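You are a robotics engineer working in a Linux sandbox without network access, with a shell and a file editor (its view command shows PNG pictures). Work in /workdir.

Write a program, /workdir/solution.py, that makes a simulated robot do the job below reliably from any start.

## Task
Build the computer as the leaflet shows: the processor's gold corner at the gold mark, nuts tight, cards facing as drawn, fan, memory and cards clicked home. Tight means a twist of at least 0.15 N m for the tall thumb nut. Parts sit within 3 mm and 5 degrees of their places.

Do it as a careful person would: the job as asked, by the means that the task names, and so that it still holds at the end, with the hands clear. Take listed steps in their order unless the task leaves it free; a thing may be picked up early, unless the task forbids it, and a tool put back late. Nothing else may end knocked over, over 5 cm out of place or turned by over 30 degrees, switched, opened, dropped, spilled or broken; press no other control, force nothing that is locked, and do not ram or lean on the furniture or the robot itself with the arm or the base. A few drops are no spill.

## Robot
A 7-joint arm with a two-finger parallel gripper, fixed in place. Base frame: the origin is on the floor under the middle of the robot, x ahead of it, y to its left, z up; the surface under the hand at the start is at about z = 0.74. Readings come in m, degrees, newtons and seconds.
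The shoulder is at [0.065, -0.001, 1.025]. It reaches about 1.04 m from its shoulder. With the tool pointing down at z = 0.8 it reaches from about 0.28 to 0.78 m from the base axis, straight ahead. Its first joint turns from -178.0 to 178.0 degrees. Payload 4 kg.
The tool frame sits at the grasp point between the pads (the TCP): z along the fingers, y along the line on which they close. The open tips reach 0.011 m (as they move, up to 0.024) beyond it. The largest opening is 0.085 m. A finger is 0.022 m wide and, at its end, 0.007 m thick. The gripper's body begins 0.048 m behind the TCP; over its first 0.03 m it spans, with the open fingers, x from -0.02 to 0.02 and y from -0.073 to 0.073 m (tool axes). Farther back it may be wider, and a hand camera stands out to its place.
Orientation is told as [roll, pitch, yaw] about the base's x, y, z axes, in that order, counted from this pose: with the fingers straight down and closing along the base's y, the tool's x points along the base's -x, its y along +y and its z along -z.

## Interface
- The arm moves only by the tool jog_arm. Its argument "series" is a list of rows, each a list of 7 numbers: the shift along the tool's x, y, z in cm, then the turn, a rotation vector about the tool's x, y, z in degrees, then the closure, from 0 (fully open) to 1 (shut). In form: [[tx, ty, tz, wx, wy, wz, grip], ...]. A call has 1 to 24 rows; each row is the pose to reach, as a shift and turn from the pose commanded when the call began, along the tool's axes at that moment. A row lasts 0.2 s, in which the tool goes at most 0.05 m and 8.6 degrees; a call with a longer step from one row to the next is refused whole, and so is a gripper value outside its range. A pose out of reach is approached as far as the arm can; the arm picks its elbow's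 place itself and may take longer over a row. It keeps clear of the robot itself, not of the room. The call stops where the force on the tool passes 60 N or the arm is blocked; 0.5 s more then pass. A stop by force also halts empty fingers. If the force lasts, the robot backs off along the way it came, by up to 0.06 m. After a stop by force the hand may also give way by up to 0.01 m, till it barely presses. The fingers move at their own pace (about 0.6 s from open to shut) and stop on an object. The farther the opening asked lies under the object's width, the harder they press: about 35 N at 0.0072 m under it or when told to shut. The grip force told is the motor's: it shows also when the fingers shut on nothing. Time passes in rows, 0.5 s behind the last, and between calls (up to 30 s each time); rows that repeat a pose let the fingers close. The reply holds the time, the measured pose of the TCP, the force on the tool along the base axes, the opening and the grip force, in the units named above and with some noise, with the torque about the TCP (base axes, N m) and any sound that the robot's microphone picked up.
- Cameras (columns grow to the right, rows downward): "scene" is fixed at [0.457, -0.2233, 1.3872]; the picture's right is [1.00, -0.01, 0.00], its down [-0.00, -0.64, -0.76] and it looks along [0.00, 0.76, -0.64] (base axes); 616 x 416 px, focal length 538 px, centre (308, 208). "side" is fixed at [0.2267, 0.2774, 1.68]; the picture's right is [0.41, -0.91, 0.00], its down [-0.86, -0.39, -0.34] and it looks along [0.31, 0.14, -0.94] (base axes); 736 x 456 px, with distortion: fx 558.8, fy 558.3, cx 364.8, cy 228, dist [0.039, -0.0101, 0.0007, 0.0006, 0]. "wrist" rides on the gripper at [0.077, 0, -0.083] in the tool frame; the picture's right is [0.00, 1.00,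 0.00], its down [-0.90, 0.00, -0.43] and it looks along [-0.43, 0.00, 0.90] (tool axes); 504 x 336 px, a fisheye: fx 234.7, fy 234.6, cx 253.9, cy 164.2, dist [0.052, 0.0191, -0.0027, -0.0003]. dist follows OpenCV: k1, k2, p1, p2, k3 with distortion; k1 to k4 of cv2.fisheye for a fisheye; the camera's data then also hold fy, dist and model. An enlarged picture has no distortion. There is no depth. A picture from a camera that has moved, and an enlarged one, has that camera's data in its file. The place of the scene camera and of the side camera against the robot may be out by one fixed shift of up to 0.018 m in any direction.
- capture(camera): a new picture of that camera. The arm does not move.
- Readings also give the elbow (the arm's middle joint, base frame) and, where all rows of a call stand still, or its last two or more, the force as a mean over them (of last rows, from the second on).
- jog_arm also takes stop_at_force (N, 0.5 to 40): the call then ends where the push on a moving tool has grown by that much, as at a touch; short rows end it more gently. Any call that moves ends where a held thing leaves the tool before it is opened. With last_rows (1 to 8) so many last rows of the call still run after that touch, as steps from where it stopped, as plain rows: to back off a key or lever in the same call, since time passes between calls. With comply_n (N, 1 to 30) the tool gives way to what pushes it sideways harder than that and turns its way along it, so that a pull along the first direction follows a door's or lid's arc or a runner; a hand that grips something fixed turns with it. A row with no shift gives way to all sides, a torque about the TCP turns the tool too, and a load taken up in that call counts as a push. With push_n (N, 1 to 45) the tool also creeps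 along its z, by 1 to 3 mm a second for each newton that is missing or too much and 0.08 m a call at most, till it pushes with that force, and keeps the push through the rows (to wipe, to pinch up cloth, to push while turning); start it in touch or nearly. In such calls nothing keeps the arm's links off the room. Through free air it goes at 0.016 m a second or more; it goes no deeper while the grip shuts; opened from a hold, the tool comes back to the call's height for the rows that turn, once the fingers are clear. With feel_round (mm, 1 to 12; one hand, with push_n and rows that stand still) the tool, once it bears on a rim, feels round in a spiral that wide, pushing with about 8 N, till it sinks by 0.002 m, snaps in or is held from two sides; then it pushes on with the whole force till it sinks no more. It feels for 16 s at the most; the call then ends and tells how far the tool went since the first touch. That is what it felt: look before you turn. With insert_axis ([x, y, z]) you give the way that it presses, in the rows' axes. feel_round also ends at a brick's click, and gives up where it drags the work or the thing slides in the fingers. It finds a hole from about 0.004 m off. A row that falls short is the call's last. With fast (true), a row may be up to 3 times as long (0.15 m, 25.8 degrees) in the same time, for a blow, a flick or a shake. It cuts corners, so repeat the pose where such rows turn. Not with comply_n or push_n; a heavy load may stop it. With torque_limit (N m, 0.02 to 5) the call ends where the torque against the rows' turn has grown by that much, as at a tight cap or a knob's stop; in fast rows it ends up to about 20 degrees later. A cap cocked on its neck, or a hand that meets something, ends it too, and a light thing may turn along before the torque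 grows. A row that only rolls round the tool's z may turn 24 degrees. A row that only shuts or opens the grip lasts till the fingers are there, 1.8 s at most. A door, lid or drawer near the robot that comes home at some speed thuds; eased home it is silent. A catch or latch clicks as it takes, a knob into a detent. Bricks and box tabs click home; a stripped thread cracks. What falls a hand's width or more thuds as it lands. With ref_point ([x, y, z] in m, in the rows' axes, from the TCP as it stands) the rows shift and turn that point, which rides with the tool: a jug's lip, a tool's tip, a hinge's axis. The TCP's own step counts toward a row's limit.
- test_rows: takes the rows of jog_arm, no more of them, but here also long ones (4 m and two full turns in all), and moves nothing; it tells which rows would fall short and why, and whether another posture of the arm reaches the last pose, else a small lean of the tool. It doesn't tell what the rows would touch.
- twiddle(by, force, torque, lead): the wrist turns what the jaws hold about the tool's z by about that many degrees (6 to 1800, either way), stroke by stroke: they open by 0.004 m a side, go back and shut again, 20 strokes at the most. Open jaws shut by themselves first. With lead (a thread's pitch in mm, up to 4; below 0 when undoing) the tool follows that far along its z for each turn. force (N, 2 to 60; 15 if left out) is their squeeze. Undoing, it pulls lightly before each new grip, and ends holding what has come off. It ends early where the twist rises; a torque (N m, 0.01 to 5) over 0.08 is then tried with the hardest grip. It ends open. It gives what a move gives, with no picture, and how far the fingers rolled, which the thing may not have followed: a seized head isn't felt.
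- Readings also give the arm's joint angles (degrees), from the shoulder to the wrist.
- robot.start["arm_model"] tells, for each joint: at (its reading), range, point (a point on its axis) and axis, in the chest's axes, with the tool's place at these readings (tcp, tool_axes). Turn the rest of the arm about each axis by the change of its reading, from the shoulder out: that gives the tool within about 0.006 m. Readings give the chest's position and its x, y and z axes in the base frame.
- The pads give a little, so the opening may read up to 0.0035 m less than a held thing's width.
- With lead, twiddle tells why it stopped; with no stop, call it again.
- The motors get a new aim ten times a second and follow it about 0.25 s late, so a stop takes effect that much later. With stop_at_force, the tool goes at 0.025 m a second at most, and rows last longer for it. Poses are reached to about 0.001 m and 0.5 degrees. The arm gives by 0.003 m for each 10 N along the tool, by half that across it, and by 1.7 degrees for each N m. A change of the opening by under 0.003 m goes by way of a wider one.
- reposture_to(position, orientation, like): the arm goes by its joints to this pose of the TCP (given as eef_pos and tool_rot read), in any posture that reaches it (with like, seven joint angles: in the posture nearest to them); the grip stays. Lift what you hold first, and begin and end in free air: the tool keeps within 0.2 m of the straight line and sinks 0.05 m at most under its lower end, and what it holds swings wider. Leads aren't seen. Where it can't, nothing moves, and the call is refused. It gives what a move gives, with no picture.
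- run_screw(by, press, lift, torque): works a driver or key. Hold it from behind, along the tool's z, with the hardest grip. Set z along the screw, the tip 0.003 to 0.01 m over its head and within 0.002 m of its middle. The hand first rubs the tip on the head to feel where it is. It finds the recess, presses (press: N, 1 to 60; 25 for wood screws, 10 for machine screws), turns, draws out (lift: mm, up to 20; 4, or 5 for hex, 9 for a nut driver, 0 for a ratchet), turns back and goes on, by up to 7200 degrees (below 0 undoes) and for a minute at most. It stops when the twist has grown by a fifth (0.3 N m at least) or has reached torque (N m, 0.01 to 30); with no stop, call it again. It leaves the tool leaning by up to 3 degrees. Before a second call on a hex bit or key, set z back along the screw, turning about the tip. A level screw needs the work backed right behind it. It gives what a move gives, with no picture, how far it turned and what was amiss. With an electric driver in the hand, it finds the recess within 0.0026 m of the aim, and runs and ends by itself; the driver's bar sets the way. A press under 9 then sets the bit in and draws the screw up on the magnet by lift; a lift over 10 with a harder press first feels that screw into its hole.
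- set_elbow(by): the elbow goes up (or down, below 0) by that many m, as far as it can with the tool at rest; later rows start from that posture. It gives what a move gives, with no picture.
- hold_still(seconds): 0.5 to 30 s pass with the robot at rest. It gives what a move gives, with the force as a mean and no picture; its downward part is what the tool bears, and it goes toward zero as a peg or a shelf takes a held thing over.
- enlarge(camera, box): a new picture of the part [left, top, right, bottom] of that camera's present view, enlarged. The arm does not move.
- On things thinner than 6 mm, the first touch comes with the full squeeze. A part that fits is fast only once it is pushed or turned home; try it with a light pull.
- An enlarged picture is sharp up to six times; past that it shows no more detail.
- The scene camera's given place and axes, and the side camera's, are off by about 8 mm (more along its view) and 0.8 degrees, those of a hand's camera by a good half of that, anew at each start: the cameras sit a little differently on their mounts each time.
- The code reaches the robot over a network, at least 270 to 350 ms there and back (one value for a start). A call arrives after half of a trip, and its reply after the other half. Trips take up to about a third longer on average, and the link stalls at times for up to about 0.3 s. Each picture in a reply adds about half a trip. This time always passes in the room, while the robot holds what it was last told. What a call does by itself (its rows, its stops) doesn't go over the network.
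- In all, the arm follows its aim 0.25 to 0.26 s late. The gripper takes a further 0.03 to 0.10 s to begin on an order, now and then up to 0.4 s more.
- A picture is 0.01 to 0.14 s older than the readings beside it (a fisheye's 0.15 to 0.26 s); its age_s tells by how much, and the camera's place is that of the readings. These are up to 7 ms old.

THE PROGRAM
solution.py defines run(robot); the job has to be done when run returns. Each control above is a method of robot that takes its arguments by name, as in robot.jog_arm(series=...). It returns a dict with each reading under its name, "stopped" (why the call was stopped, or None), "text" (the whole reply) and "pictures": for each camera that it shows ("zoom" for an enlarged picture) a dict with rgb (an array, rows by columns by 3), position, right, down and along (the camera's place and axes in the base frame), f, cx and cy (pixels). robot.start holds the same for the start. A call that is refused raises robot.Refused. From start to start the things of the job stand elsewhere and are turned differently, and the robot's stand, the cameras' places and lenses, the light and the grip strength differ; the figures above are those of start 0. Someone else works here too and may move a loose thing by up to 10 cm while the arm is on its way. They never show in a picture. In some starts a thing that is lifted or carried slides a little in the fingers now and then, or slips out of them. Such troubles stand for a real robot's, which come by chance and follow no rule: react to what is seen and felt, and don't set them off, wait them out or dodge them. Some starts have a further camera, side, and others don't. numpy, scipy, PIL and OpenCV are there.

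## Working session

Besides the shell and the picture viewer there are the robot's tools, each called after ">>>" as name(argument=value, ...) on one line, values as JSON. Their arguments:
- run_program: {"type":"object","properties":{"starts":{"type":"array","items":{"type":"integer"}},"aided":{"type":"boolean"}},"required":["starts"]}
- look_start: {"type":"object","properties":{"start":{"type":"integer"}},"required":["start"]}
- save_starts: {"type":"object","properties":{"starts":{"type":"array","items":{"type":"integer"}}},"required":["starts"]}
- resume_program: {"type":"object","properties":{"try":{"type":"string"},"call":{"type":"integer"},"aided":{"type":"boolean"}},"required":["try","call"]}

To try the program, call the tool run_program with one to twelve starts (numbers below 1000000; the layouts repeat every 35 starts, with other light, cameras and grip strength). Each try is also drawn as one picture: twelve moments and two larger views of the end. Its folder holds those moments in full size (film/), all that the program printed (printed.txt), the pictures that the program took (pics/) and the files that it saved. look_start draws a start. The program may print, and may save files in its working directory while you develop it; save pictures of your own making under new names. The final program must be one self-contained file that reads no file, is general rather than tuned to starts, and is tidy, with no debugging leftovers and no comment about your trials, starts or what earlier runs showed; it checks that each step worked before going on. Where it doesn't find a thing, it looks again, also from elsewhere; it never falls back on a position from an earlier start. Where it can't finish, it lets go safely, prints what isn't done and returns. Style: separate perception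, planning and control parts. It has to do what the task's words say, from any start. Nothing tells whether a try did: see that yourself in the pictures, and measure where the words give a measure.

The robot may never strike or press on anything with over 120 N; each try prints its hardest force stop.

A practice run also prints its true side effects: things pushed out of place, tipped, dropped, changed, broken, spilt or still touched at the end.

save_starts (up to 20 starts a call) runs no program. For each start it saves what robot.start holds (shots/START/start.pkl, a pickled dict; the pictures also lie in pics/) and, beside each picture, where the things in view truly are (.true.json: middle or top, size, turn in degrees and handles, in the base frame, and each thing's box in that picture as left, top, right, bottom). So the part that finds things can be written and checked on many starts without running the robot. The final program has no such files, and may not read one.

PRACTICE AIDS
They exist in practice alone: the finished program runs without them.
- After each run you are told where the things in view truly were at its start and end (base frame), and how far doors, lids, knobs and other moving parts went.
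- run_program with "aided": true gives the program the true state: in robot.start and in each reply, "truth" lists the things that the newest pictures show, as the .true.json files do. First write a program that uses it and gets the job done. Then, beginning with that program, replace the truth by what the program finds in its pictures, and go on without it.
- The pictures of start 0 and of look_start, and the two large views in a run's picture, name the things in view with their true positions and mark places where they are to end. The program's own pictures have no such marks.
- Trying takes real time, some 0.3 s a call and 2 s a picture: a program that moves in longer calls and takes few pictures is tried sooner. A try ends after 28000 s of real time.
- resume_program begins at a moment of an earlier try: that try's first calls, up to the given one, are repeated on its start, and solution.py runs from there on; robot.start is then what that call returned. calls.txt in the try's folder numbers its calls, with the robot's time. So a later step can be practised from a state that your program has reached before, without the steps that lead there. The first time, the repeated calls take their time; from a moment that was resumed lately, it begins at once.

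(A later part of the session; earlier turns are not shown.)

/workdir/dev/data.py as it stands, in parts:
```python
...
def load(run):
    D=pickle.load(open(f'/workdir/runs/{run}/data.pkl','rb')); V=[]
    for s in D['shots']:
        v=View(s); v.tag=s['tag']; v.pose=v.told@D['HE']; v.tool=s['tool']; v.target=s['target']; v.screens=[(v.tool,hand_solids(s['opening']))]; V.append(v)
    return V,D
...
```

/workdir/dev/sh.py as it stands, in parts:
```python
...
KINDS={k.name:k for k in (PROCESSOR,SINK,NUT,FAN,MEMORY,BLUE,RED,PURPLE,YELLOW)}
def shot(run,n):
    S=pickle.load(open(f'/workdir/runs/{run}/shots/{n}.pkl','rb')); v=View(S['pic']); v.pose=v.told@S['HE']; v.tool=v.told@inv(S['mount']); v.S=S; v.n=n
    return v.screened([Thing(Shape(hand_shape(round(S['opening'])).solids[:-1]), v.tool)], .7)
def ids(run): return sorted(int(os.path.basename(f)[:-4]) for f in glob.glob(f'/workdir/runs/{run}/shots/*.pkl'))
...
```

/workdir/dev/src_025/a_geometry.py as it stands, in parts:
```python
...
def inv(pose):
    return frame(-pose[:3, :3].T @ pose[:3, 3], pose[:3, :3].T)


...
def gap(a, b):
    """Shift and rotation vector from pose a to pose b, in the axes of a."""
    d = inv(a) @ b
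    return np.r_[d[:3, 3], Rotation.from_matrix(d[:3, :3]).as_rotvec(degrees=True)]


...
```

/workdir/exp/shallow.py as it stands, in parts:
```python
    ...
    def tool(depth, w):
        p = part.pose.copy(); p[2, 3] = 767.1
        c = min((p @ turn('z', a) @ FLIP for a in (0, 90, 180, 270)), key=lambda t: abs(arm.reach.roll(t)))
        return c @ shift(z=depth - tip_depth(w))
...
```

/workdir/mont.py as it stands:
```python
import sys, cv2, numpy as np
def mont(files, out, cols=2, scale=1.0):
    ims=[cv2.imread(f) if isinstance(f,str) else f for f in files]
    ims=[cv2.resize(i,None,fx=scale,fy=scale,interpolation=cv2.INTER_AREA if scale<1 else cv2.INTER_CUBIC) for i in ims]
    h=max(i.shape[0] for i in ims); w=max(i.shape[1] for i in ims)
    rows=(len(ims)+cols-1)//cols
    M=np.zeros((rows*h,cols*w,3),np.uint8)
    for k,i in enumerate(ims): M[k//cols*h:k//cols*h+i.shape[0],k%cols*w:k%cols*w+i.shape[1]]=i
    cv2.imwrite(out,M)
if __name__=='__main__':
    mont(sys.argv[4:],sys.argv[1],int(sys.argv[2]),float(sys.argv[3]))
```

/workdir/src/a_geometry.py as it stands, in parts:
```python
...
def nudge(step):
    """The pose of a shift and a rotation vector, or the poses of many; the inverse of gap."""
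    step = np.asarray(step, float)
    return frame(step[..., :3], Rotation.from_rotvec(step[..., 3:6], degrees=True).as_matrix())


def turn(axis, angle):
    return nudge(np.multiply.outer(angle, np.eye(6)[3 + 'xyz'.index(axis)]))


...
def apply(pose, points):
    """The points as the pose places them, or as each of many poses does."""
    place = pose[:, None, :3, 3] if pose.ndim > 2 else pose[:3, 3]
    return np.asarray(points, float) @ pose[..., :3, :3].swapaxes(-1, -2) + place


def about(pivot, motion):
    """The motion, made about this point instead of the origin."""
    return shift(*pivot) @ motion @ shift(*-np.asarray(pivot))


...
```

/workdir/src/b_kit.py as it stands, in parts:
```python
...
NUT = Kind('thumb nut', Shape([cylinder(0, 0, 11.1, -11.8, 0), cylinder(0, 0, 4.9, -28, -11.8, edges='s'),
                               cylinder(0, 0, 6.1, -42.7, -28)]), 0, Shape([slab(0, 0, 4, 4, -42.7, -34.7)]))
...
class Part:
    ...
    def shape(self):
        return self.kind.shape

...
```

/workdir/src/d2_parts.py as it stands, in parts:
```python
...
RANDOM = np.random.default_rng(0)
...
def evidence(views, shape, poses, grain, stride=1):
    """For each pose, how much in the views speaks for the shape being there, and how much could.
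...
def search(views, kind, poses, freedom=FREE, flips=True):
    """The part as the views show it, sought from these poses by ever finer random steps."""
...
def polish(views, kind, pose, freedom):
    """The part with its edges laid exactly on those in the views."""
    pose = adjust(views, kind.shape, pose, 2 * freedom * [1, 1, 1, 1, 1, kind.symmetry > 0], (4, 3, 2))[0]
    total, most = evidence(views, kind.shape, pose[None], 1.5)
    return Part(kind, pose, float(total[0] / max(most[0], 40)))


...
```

```bash
cd /workdir; cat > dev/t33.py <<'E'
from sh import *
from multiprocessing import Pool
def inhand(v,k,held):
    across=abs(held[1,:3])>.9; fr=np.r_[~across,across].astype(float); P=v.tool@held
    if k is NUT:
        P=P@turn('z',np.degrees(np.arctan2(held[1,1],held[1,0]))-90); fr=np.array([1.,0,1,0,1,0])
    piv=apply(inv(P)@v.tool,[0,0,14])
    seeds=P@about(piv,nudge(RANDOM.normal(size=(3000,6))*fr*[3,3,3,7,7,7]))
    near=polish([v],k,P,fr*.2); p=search([v],k,seeds,fr,False)
    e=evidence([v],k.shape,np.array([P,near.pose,p.pose]),1.)
    f=lambda T: np.r_[v.tool[:3,:3].T@(apply(T,k.shape.middle)-apply(P,k.shape.middle)),gap(v.tool,T@inv(P)@v.tool)[4]][[0,2,3]]
    t=min(v.S['truth'],key=lambda t:norm(1000*np.array(t['centre'])-apply(P,k.shape.middle)))
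    return f(near.pose),f(p.pose),e[0]/e[1][0],(v.tool[:3,:3].T@(1000*np.array(t['centre'])-apply(P,k.shape.middle)))[[0,2]],t['tilt'],P,p.pose
def one(run):
    out=[]; prev=None; group=[]
    for n in ids(run):
        S=pickle.load(open(f'/workdir/runs/{run}/shots/{n}.pkl','rb'))
        if S['load']: group.append((n,S['load']))
        elif group:
            if len(group)>1:
                k=KINDS[group[0][1][0]]; r=[inhand(shot(run,m),k,group[0][1][1]) for m,_ in group[:2]]; out.append((run,group[1][0],k.name,r))
            group=[]
    return out
if __name__=='__main__':
    runs=[f'023_start{s}' for s in (105,108,110,111,112,113,114,116,118,129,134)]
    with Pool(2) as P: R=sum(P.map(one,runs),[])
    pickle.dump(R,open('/workdir/dev/inhand.pkl','wb'))
    for name in KINDS:
        rs=[r for r in R if r[2]==name]; a=np.array([r[3][1][1] for r in rs]); b=np.array([r[3][1][0] for r in rs]); e=np.array([r[3][1][2] for r in rs])
        print(name,len(rs),'best median',np.median(a,0),'near median',np.median(b,0),'merit',np.median(e,0).round(2).tolist())
        for run,n,_,r in rs:
            x=r[1]
            if abs(x[1]-np.median(a,0)).max()>1.8 or abs(x[1]).max()>3 or x[4]>2 and name!='heat sink': print('    ',run[9:],n,'first',r[0][1],'now',x[1],x[2].round(2).tolist(),'truth',x[3],x[4])
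E
time python dev/t33.py
```

```text
processor 11 best median [-14.2  16.7  -6. ] near median [-0.2 -0.2 -0.3] merit [0.45, 0.49, 0.65]
     105 44 first [ 11.4 -18.9  95.4] now [-19.   21.6 -13.3] [0.16, 0.33, 0.47] truth [-1.2 -0.7] 1
     108 45 first [-9.   9.6 -1.3] now [-13.   14.7  -5.8] [0.37, 0.36, 0.48] truth [ 0.5 -0.6] 1
     110 45 first [ -1.5  -0.3 105.6] now [-15.6  17.4  -8.7] [0.45, 0.49, 0.65] truth [-0.1 -0.9] 1
     111 44 first [-16.8   7.5  38.9] now [-12.   15.3  -5.8] [0.03, 0.14, 0.33] truth [ 1.6 -0.7] 1
     112 45 first [ -1.4  -0.8 105.1] now [-11.6  11.5  -3.2] [0.53, 0.64, 0.65] truth [-0.8 -0.3] 1
     113 44 first [-12.   12.9  -4.4] now [-14.8  17.   -9.8] [0.79, 0.82, 0.84] truth [-1.1  0.9] 1
     114 44 first [-11.6  13.8  -4.2] now [-15.2  19.3 -11.3] [0.71, 0.71, 0.81] truth [ 0.3 -0.3] 1
     116 43 first [-14.1  16.9  -6. ] now [-14.2  17.   -6. ] [0.73, 0.77, 0.94] truth [ 1.1 -0.7] 0
     118 44 first [ 0.8 -1.8  0.7] now [-13.4  13.8  -4.3] [0.65, 0.74, 0.79] truth [-0.2  0.6] 1
     129 45 first [  0.5  -3.2 102.8] now [-11.9  12.2  -3.3] [0.2, 0.25, 0.31] truth [-0.3 -0.6] 1
     134 43 first [-3.5  3.  96.3] now [-14.2  16.7  -8.6] [-0.02, 0.15, 0.26] truth [-0.2 -0.2] 1
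heat sink 11 best median [  3.   -6.7 -14.2] near median [-0.1 -0.2  0. ] merit [0.35, 0.39, 0.41]
     105 71 first [-0.3 -0.3 -0.1] now [-0.2 -0.4 -0.1] [0.42, 0.44, 0.44] truth [ 0.2 -1.9] 0
     108 72 first [ 0.5 -0.6 -0.3] now [  4.5 -10.6 -16. ] [0.38, 0.37, 0.42] truth [ 0.4 -2.7] 0
     110 72 first [-1.   1.1 -0.3] now [  3.   -6.7 -14.2] [0.41, 0.39, 0.34] truth [ 0.6 -1.8] 0
     111 71 first [0.7 1.3 1. ] now [  4.4  -7.3 -16.5] [0.35, 0.37, 0.42] truth [ 1.  -1.3] 1
     112 72 first [-0.1 -0.5  0.2] now [  3.3  -9.  -15.1] [0.32, 0.41, 0.36] truth [-0.6 -2.3] 1
     113 71 first [-0.6 -0.3  0. ] now [-0.6 -0.3  0.1] [0.24, 0.41, 0.41] truth [-0.7 -1.9] 0
     114 71 first [ 0.1 -0.7 -3.7] now [ 0.3 -2.1 -2.2] [0.34, 0.34, 0.31] truth [-0.2 -1.6] 0
     116 70 first [ 0.7 -0.2  0. ] now [  4.5  -9.3 -16.7] [0.47, 0.42, 0.51] truth [ 0.5 -2.4] 0
     118 71 first [ 0.6 -0.3  0.1] now [ 0.6 -0.1  0.1] [0.46, 0.45, 0.44] truth [ 0.1 -1.8] 0
     129 72 first [ 0.3 -0.8  0.4] now [ 0.2 -0.7  0.4] [0.35, 0.36, 0.36] truth [ 0.4 -1.8] 0
     134 70 first [-1.1  1.3  0.8] now [  3.4 -10.4 -15.6] [0.17, 0.34, 0.39] truth [-1.  -0.9] 0
thumb nut 39 best median [-1.1  0.6  0.2] near median [-0.  -0.   0.1] merit [0.37, 0.43, 0.5]
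     105 129 first [-1.6  0.3  0.2] now [-5.4 -0.9 16. ] [0.09, 0.18, 0.44] truth [-1.7 -0.1] 1
     108 130 first [-0.5  0.3  0.1] now [-16.3  27.5   3.6] [0.37, 0.45, 0.5] truth [-0.  -0.7] 2
     108 161 first [-0.9  0.9 -1. ] now [-2.5  4.6  1.5] [0.44, 0.43, 0.42] truth [ 0.9 -0.6] 1
     111 129 first [-0.   1.8  0.5] now [-6.6 -1.7  0.4] [0.3, 0.35, 0.42] truth [1.1 0.4] 0
     111 160 first [-0.2  1.   0.4] now [-13.2  23.    6.5] [0.37, 0.41, 0.38] truth [0.2 0.2] 0
     113 131 first [ 0.3  1.  -0.1] now [-6.1  4.1 16.6] [0.37, 0.43, 0.47] truth [1.1 0.3] 0
     114 98 first [-0.3  1.1  0.2] now [ 0.8 -0.1  0.5] [0.57, 0.53, 0.57] truth [0.2 0.1] 1
     114 129 first [-0.4  0.3 -0.3] now [-4.1  7.6  1.6] [0.57, 0.59, 0.56] truth [-0.7 -0.3] 0
     114 160 first [-0.9  1.3 -0.6] now [-20.   20.2   3.7] [0.47, 0.5, 0.37] truth [-0.5  0.2] 1
     114 191 first [-0.   0.4 -0.2] now [-9.  20.2 -2.9] [0.49, 0.5, 0.48] truth [0.2 0.5] 2
     116 128 first [-0.1  1.  -0.4] now [-16.3  20.9  23.5] [0.39, 0.39, 0.46] truth [1.  0.1] 1
     118 129 first [ 0.3 -0.1  0.1] now [ 2.9 -5.1 -0.2] [0.57, 0.57, 0.55] truth [ 0.9 -0.7] 0
     129 130 first [-0.5  0.4 -0. ] now [ 12.  -19.4  -3.8] [0.18, 0.26, 0.44] truth [-0.4  1.9] 0
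     134 164 first [-4.1  6.1  0.8] now [-6.2 10.6  1.9] [0.23, 0.35, 0.4] truth [-1.4 -0.1] 1
     134 195 first [-5.2  7.3  1.3] now [-5.1  7.1  1.2] [0.14, 0.39, 0.42] truth [-1.4 -0.2] 0
fan 10 best median [-1.3  1.6  0.6] near median [-0.  -0.   0.2] merit [0.35, 0.34, 0.45]
     105 243 first [-2.2  1.   0.9] now [-2.   1.4  4. ] [0.27, 0.29, 0.42] truth [-1.6 -0.2] 1
     108 281 first [-3.8  5.9 -6.7] now [-1.3  1.9 -1.5] [0.37, 0.41, 0.43] truth [ 0.1 -0.8] 0
     110 353 first [-2.2  2.5 -1.2] now [ -5.    7.2 -10.1] [0.34, 0.33, 0.45] truth [-0.4 -0.2] 0
     111 239 first [-0.2  2.  -0.6] now [-5.2  9.2 -7.8] [0.25, 0.22, 0.43] truth [1.9 0.6] 1
     112 276 first [-4.1  5.8 -6.5] now [-0.7  0.9  4.4] [0.34, 0.33, 0.45] truth [-0.8 -0.5] 0
     113 244 first [-1.7  1.2  0.6] now [-1.7  2.1  3.1] [0.36, 0.35, 0.48] truth [-0.7  0.1] 0
     114 223 first [-3.2  5.9 -6.7] now [0.1 0.8 4.1] [0.41, 0.44, 0.48] truth [0.  0.1] 0
memory module 32 best median [  8.4   3.5 -35.5] near median [ 0.1 -0.   0.1] merit [0.48, 0.48, 0.53]
     105 273 first [-0.8 -0.1  0.4] now [ 0.2 -3.5 -6.4] [0.43, 0.42, 0.49] truth [-1.5 -0.1] 0
     105 303 first [ -8.7  -2.9 -20.5] now [-0.2 -2.2 -4.5] [0.44, 0.44, 0.5] truth [-2.1 -0.3] 0
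     108 311 first [ -4.5  -1.5 -11.3] now [  8.3   1.3 -42.6] [0.5, 0.51, 0.53] truth [0.9 0.4] 0
     108 341 first [-2.1 -0.8 -4.6] now [ 11.3   6.9 -14.1] [0.47, 0.47, 0.48] truth [ 0.5 -0.9] 0
     108 371 first [  3.1  -8.1 -63. ] now [  0.4  -1.1 -10.1] [0.48, 0.49, 0.5] truth [ 0.7 -0.6] 0
     108 401 first [ -6.6  -2.8 -14.1] now [  6.8   8.4 -58.5] [0.49, 0.49, 0.44] truth [ 1.  -0.9] 0
     111 269 first [ -8.7  -3.2 -28.6] now [10.  34.6 38.1] [0.36, 0.37, 0.63] truth [ 1.8 -0.1] 0
     111 299 first [ -9.1  -2.4 -28.6] now [  3.6  -6.  -61.2] [0.35, 0.36, 0.52] truth [1.9 1. ] 0
     111 329 first [-12.    2.2 -13.4] now [11.4 31.6 39. ] [0.37, 0.37, 0.37] truth [1.6 0. ] 0
     112 306 first [ 0.6 -1.  -9.9] now [ 1.9 -4.8 -3.6] [0.5, 0.5, 0.48] truth [-0.1  0.4] 0
     112 336 first [ 1.1 -2.7 -0.1] now [ 1.8 -5.2 -8.3] [0.52, 0.53, 0.53] truth [-0.6 -0. ] 0
     112 366 first [ 1.2 -2.7  0.2] now [ 11.7  -0.4 -29.1] [0.48, 0.48, 0.47] truth [-0.9  0.4] 0
     112 396 first [-2.3  3.6 -0.7] now [ 12.    2.6 -35. ] [0.48, 0.49, 0.52] truth [-1.1  0.4] 0
     113 274 first [-0.1  0.3  1.2] now [ 0.5 -1.6 -7. ] [0.54, 0.54, 0.54] truth [-0.7  0.2] 0
     113 304 first [  0.7  -6.5 -43.6] now [  8.8   3.6 -58.5] [0.54, 0.54, 0.54] truth [0.  1.2] 0
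     113 334 first [-0.9  2.4  0.5] now [ -5.9  40.  -20.4] [0.29, 0.29, 0.71] truth [-1.3 15. ] 1
     113 365 first [ 0.7 -1.1 -0. ] now [  5.9   4.1 -54.3] [0.6, 0.59, 0.64] truth [0.5 0.3] 0
     114 253 first [ 0.6 -1.4 -0.2] now [  7.4   3.4 -55.3] [0.47, 0.47, 0.55] truth [-0.3  0.3] 0
     114 283 first [ -1.   -6.7 -63.2] now [  9.7   9.3 -69. ] [0.49, 0.48, 0.59] truth [0.7 0.4] 0
     114 313 first [ -1.5  -7.5 -62.6] now [  9.2  -1.8 -40.4] [0.51, 0.51, 0.56] truth [0.  0.9] 1
     114 343 first [ -1.5  -6.4 -10.5] now [ 10.7   8.6 -68.2] [0.5, 0.52, 0.58] truth [0.1 0.8] 0
     116 291 first [ -0.5  -7.1 -46.3] now [  7.5   9.9 -54.9] [0.36, 0.36, 0.58] truth [ 0.8 11. ] 2
     116 320 first [ 0.9 -1.8 -7.6] now [  9.5   2.  -58.5] [0.54, 0.54, 0.62] truth [ 1.3 -0.3] 0
     116 350 first [0.2 2.  0.4] now [  9.6   8.3 -58.3] [0.56, 0.56, 0.59] truth [0.8 0.3] 0
     116 380 first [  2.9  -5.6 -62.3] now [ 10.6   4.  -57.7] [0.54, 0.54, 0.63] truth [ 1.9 -0.4] 0
     118 253 first [-1.4  4.5  1. ] now [ 11.5   0.8 -32.4] [0.47, 0.47, 0.53] truth [1.1 1.2] 0
     129 541 first [-2.4  4.6  0.9] now [ 38.3  11.4 -22.1] [0.46, 0.46, 0.45] truth [-0.1  0.3] 0
     129 572 first [ 0.8 -3.   0.3] now [  8.5  -6.9 -40.4] [0.44, 0.45, 0.5] truth [ 0.5 -0.8] 0
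     129 602 first [ 1.3 -3.3  0.6] now [ -0.1   0.5 -11.3] [0.53, 0.53, 0.48] truth [-0.3 -0.3] 0
     129 634 first [ -7.   -3.8 -20.1] now [ 12.9   3.7 -36. ] [0.48, 0.48, 0.47] truth [-0.1 -0.2] 1
     134 316 first [-10.3  -3.3 -27.4] now [ 3.9 40.6 -0.4] [0.3, 0.35, 0.5] truth [-0.8  0.7] 0
     134 346 first [-14.5   2.9 -12.9] now [  7.2   8.4 -56. ] [0.33, 0.33, 0.55] truth [-1.7  0.5] 0
blue flash drive 11 best median [ 1.3 15.5 -3.9] near median [-0. -0.  0.] merit [0.3, 0.31, 0.56]
     105 419 first [  2.4   4.5 -25.4] now [ 1.3 23.6 -3.9] [0.26, 0.31, 0.56] truth [-0.6 -0.2] 0
     108 461 first [ -2.3  14.9 -25.6] now [ 1.  20.2 -6.6] [0.3, 0.31, 0.56] truth [0.5 0.9] 0
     110 495 first [ 0.2  2.3 -9.7] now [ 0.8  1.5 -9.2] [0.49, 0.49, 0.6] truth [-0.3 -0.3] 0
     111 427 first [-11.7  20.7   7.6] now [ 9.  -0.3 15.7] [0.3, 0.3, 0.44] truth [0.3 0.2] 0
     112 456 first [ -3.8  -3.6 -78.4] now [3.8 9.1 4.4] [0.51, 0.51, 0.59] truth [0.2 0.3] 0
     113 424 first [ -1.6  13.7 -24.6] now [-4.5 37.5 -4.4] [0.32, 0.32, 0.73] truth [0.2 1.1] 0
     114 403 first [ -0.7  14.1 -24.4] now [ 4.4 12.6  8. ] [0.28, 0.28, 0.56] truth [0.6 0.4] 0
     116 485 first [ -2.9  14.8 -25.6] now [ 4.6 15.5  6.4] [0.29, 0.29, 0.51] truth [-0.1 -0.2] 0
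     118 387 first [ -0.8  12.1 -27. ] now [ 3.9 11.3  4.2] [0.38, 0.37, 0.41] truth [0.8 1. ] 0
     129 694 first [ 3.1 -6.2 -0.4] now [-6.  37.9 -4.6] [0.26, 0.3, 0.59] truth [-1.   0.2] 0
     134 468 first [-10.4  17.1   6.3] now [-4.9 31.9 -4.7] [0.23, 0.26, 0.57] truth [-0.3  0.8] 0
red graphics card 11 best median [-3.7 20.7  3.2] near median [-0.1 -0.2  0.1] merit [0.5, 0.51, 0.69]
     105 389 first [-4.6 11.1  0.4] now [-3.7 13.4  2.6] [0.58, 0.61, 0.69] truth [-0.9  1. ] 0
     108 431 first [-5.  13.2 -3.9] now [-4.1 20.7  4.4] [0.49, 0.49, 0.68] truth [1.  0.5] 0
     110 465 first [-1.4  3.2  1.5] now [-7.9 30.8 -4.6] [0.49, 0.5, 0.61] truth [0.1 0.2] 0
     111 397 first [-2.  21.9  2.2] now [-3.2 27.2  4. ] [0.39, 0.4, 0.71] truth [1.2 0.8] 0
     112 426 first [-1.1  1.8  2. ] now [-0.7  1.3  1.4] [0.5, 0.51, 0.59] truth [ 0.1 -0. ] 0
     113 395 first [-10.5  35.9   3.9] now [-9.9 52.   8. ] [0.62, 0.61, 0.78] truth [0.4 0.9] 0
     114 373 first [-1.8 13.9  1.3] now [-2.  15.3  1.5] [0.5, 0.52, 0.75] truth [0.9 1.1] 0
     116 455 first [-8.4 39.2  7.2] now [-8.  37.4  6.8] [0.67, 0.67, 0.77] truth [0.2 0.5] 0
     118 357 first [-2.3 12.2  3.4] now [-2.3 13.7  1.8] [0.55, 0.56, 0.73] truth [0.6 0.4] 0
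     129 664 first [-7.3 11.9  3.4] now [-3.  12.   3.2] [0.47, 0.46, 0.67] truth [-0.9  0.2] 0
     134 438 first [-6.  25.3 21.3] now [-6.4 27.3 16. ] [0.42, 0.44, 0.65] truth [-1.  1.] 0
purple radio card 9 best median [2.9 7.2 5. ] near median [ 0.3  0.1 -0.1] merit [0.34, 0.36, 0.48]
     105 478 first [ 0.8 -0.3  3.5] now [2.7 6.2 5. ] [0.36, 0.36, 0.46] truth [-1.  0.] 0
     108 521 first [  7.9  -6.5 -25. ] now [ 7.7  7.2 -6.2] [0.37, 0.41, 0.39] truth [0.2 0.3] 0
     110 555 first [ 10.3   1.1 -21.5] now [-10.2  25.6 -23.6] [0.28, 0.27, 0.42] truth [-0.4  0.4] 0
     111 487 first [-6.4 28.2  1.1] now [-7.  31.2 16.6] [0.29, 0.32, 0.52] truth [0.5 0.3] 0
     112 515 first [  0.4  -1.4 -85.6] now [ 2.9 -3.3  3.2] [0.45, 0.45, 0.52] truth [0.  0.7] 0
     114 462 first [  7.2  -4.5 -23.2] now [7.9 0.9 6.1] [0.28, 0.36, 0.44] truth [1.4 1. ] 0
     116 544 first [-1.   1.7  0.7] now [ 5.9 12.8  7.6] [0.46, 0.46, 0.58] truth [ 0.3 -0.2] 0
     118 446 first [ 5.2 -5.5  0. ] now [7.7 0.2 7.4] [0.34, 0.4, 0.52] truth [1.5 0.7] 0
     134 528 first [  6.2  -5.  -22.6] now [ -5.5  32.1 -19. ] [0.31, 0.33, 0.48] truth [-0.9  0.9] 0
yellow sound card 10 best median [-3.1 17.8  5.9] near median [ 0.3 -0.1  0.1] merit [0.48, 0.49, 0.57]
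     105 448 first [ 0.   0.1 -0.2] now [ 0.7 -2.5 -0.6] [0.52, 0.53, 0.54] truth [-0.4  0.1] 0
     108 491 first [ 0.1  0.7 -4.9] now [-14.2  58.    6.4] [0.51, 0.52, 0.74] truth [0.8 0.1] 0
     110 525 first [-7.1 12.1 -3. ] now [ 1.5 18.   0.9] [0.06, 0.07, 0.1] truth [ 0.9 -0.1] 0
     111 457 first [-3.  11.6 -5.6] now [-6.6 34.9 17.2] [0.39, 0.38, 0.63] truth [0.9 0.4] 0
     112 485 first [  5.9  -7.2 -16.5] now [ 1.8 -3.1  0.5] [0.15, 0.24, 0.22] truth [-0.3  0.3] 0
     114 433 first [-22.8  47.9  -8.8] now [-8.4 41.3  5.6] [0.5, 0.51, 0.79] truth [1.2 0.6] 0
     116 514 first [-1.1  3.2 -5.6] now [-0.   2.2  0.3] [0.66, 0.68, 0.68] truth [-0.1 -0.2] 0
     118 417 first [ -4.2   1.2 -42.6] now [-4.5 17.6  8.4] [0.52, 0.55, 0.56] truth [0.8 0.8] 0
     129 724 first [ 1.4 -6.4 -0.1] now [-1.7  3.5 17.9] [0.46, 0.47, 0.48] truth [-1.   0.7] 0
     134 498 first [-13.3  42.6   0.7] now [-10.3  45.1   6.2] [0.39, 0.39, 0.58] truth [-1.1  0.9] 0
real	0m50.145s
user	1m24.675s
sys	0m2.719s
```

```bash
cd /workdir; for s in 4 6; do grep -vE "heard|truth|stopped jog|hover|slip|measure|survey|calib|still|after|feel|side" runs/025_start$s/log.txt | cut -d' ' -f3- | sed -E 's/\(([-0-9.]+) ([-0-9.]+): /(\1,\2:/g' | cut -c1-200 | head -14; done; grep -h -A12 "== processor" runs/023_start1[01]*/log.txt | grep -E "touch|inspect" | cut -c1-100
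```

```text
grip [ 0.2  0.6  0.  -0.1 -0.1 -0.2] [ 0.   0.4 -0.1 -0.1 -0.1 -0.2] 37.40 23.00 [-0.1 -0.1 -0.1]
== processor
grip [-1.3  0.   0.3  0.  -0.   0.1] [-0.6 -0.1 -0.3 -0.   0.1  0.1] 37.60 26.90 [ 0.5 -0.1  0.1]
== processor
y (0.1,0.8:-0.0) (-0.3,0.5:0.1) (-0.7,1.4:-0.1) (0.3,1.7:1.5) (0.5,2.0:1.6) (0.3,2.1:2.1) (-0.5,0.4:0.1) (-0.5,-0.4:1.7) (0.1,-0.8:2.6) (0.3,-1.4:2.4) (-0.2,-2.9:2.4)
x (0.6,1.1:-0.0) (1.2,0.1:1.3) (1.2,-0.1:1.5) (2.8,0.1:1.8) (-0.6,0.2:0.1) (-0.7,0.3:0.1) (-0.7,0.3:0.2) (-2.6,0.2:2.5)
in [ 0.2  0.3 -0.  -0.1  0.  -0. ]
inspect processor [-0.1  0.2  2.1  1.4  0.2  0.4] 0.96
grip [ 0.2 -0.1 -0.2  0.2 -0.4 -0.1] [-0.  -0.1 -0.2  0.2 -0.4  0. ] 54.90 26.90 [-0.2  0.2  0.3]
== heat sink
y (-0.1,2.3:10.9) (-0.6,0.7:0.7) (0.6,0.7:0.7) (-0.5,2.8:11.2) (-0.3,0.9:0.6) (0.7,2.5:10.6) (0.5,-0.3:0.9) (-0.3,-0.9:10.1) (1.2,-1.2:4.7) (-1.1,-1.3:10.6) (0.0,-1.9:10.7)
x (1.1,-0.4:0.8) (2.2,-0.2:10.8) (1.5,-1.4:10.7) (2.3,0.7:11.0) (-0.7,0.5:0.7) (-2.2,0.2:11.2) (-2.2,0.0:10.6) (-2.0,0.5:10.9)
in [-0.3  0.6  9.4  0.1  0.2  0.3]
inspect heat sink [ 0.1  0.1  0.4 -1.2 -0.2 -0.3] 0.48
grip [-0.1  0.3  0.1 -0.1  0.1 -0.1] [-0.1  0.3 -0.  -0.1  0.1  0.4] 21.80 26.70 [ 0.2 -0.2  0. ]
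== thumb nut
[48 97s] touch [ 0.1 -0.4  0.7 -0.2 -0.2  0. ] [ 0.5 -0.5  0.6] stopped in row 18: the force on the 
[55 109s] inspect processor [ 0.2  0.1  1.6  4.3  3.7 -1.1] 0.97
[49 123s] touch [-0.   0.1 -0.3 -0.2  0.2 -0. ] [-0.4 -0.6  0.4] stopped in row 18: the force on the
[56 135s] inspect processor [-0.2 -0.1  2.  -0.6 -2.8  0.1] 0.94
[49 106s] touch [ 0.1 -0.8  1.1 -0.1 -0.2 -0.1] [ 0.  -0.8  0.3] stopped in row 17: the force on the
[56 119s] inspect processor [ 0.3 -0.1  0.4  1.4 -2.   0.4] 0.98
[48 101s] touch [-0.2  0.8  1.1  0.1 -0.1 -0. ] [-0.9  0.   0.8] stopped in row 18: the force on the
[55 114s] inspect processor [-0.1  0.4  3.4  0.3 -0.7  0.2] 0.97
[49 100s] touch [-0.1 -0.4  1.3 -0.3  0.2 -0. ] [-0.8 -0.6  0.6] stopped in row 18: the force on the
[56 112s] inspect processor [-0.1 -0.2  1.7  4.4  0.2  0.1] 0.97
[48 104s] touch [-0.3  0.3  0.8  0.2 -0.2  0.2] [-0.3 -0.3  1. ] stopped in row 16: the force on the
[55 116s] inspect processor [-0.5 -0.  -0.8 -2.3 -1.1  0. ] 0.97
[48 96s] touch [ 0.2  0.2  1.4  0.  -0.2 -0. ] [0.3 0.7 0.7] stopped in row 18: the force on the too
[55 108s] inspect processor [-0.2  0.1 -1.1  0.6  1.6 -0. ] 0.98
[47 97s] touch [ 0.   0.   1.3 -0.   0.2  0.1] [-0.9  0.4  0.5] stopped in row 17: the force on the 
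[54 109s] inspect processor [ 0.  -0.1  0.6  1.2  2.5 -0.4] 0.98
[48 96s] touch [-0.3  0.8  0.  -0.   0.   0.2] [ 0.3 -1.4  2.8] None
[55 109s] inspect processor [-0.5  0.2  2.6  0.9 -6.5  0. ] 0.96
```

```bash
cd /workdir; grep -n -E "self.push|comply" dev/src_023/g_job.py dev/src_019/g_job.py | head; grep -h -E "\] (push|click)" runs/023_start1{08,14}/log.txt | cut -c1-150 | head -12; grep -h twiddle runs/023_start114/log.txt | cut -c1-190 | head -8
```

```text
dev/src_023/g_job.py:255:                    self.push(f, 8, comply_n=2)  #dev
dev/src_023/g_job.py:257:                self.push(force, 18, comply_n=2)
dev/src_023/g_job.py:260:                self.push(force or 8, 4, feel_round=3)
dev/src_019/g_job.py:239:                self.push(force, 18, comply_n=2)
dev/src_019/g_job.py:242:                self.push(force or 8, 4, feel_round=3)
[289 1336s] push [-0.6  0.1  0.1 -0.1  0.2  0.2] [-0.9 -1.  26.9] None None
[319 1399s] push [ 0.2 -0.3 -0.8  0.2 -0.2  0.1] [-0.7 -1.1 31. ] snap None
[349 1465s] push [-1.  -0.3 -4.3  0.3 -0.6  0.1] [-0.7 -1.8 30.8] snap None
[379 1528s] push [-1.2  0.3 -4.6 -0.4 -1.  -0. ] [-1.5 -0.9 30.6] snap None
[409 1591s] push [-1.   0.1 -4.8 -0.3 -0.7  0.1] [-1.1 -0.9 30.8] snap None
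[438 1652s] click at red graphics card 17 [-1.5 -1.3 14.2]
[439 1656s] push [ 0.1 -1.1  0.   1.1 -0.1 -0.3] [-1.4 -1.9 26.2] None None
[469 1718s] push [ 0.2 -1.5 -1.2  1.3 -0.3 -0.8] [-1.5 -1.2 26.9] None None
[498 1776s] click at yellow sound card 17 [-1.4 -1.7 15.2]
[499 1780s] push [-0.3 -0.4  0.1  1.   0.1  0. ] [-1.6 -1.5 26.9] None None
[528 1836s] click at purple radio card 17 [-1.6 -1.5 15.7]
[529 1841s] push [ 0.2 -0.6 -0.2  1.1 -0.  -0.1] [-1.6 -1.3 27.1] None None
[103 258s] twiddle [ 0.2 -0.2  2.9] 179.29 920.00 None
[105 330s] twiddle [1.1 0.3 1.6] 179.08 930.00 None
[107 378s]   stopped twiddle the twist at the wrist rose to the torque asked for
[107 378s] twiddle [-0.1  0.1  0.5] 179.68 351.00 the twist at the wrist rose to the torque asked for
[134 488s] twiddle [ 0.2 -1.1  2.7] 179.28 910.00 None
[136 559s] twiddle [ 0.  -1.4  1. ] 179.24 920.00 None
[138 608s]   stopped twiddle the twist at the wrist rose to the torque asked for
[138 608s] twiddle [ 1.  -0.4  0.4] 179.80 392.00 the twist at the wrist rose to the torque asked for
```

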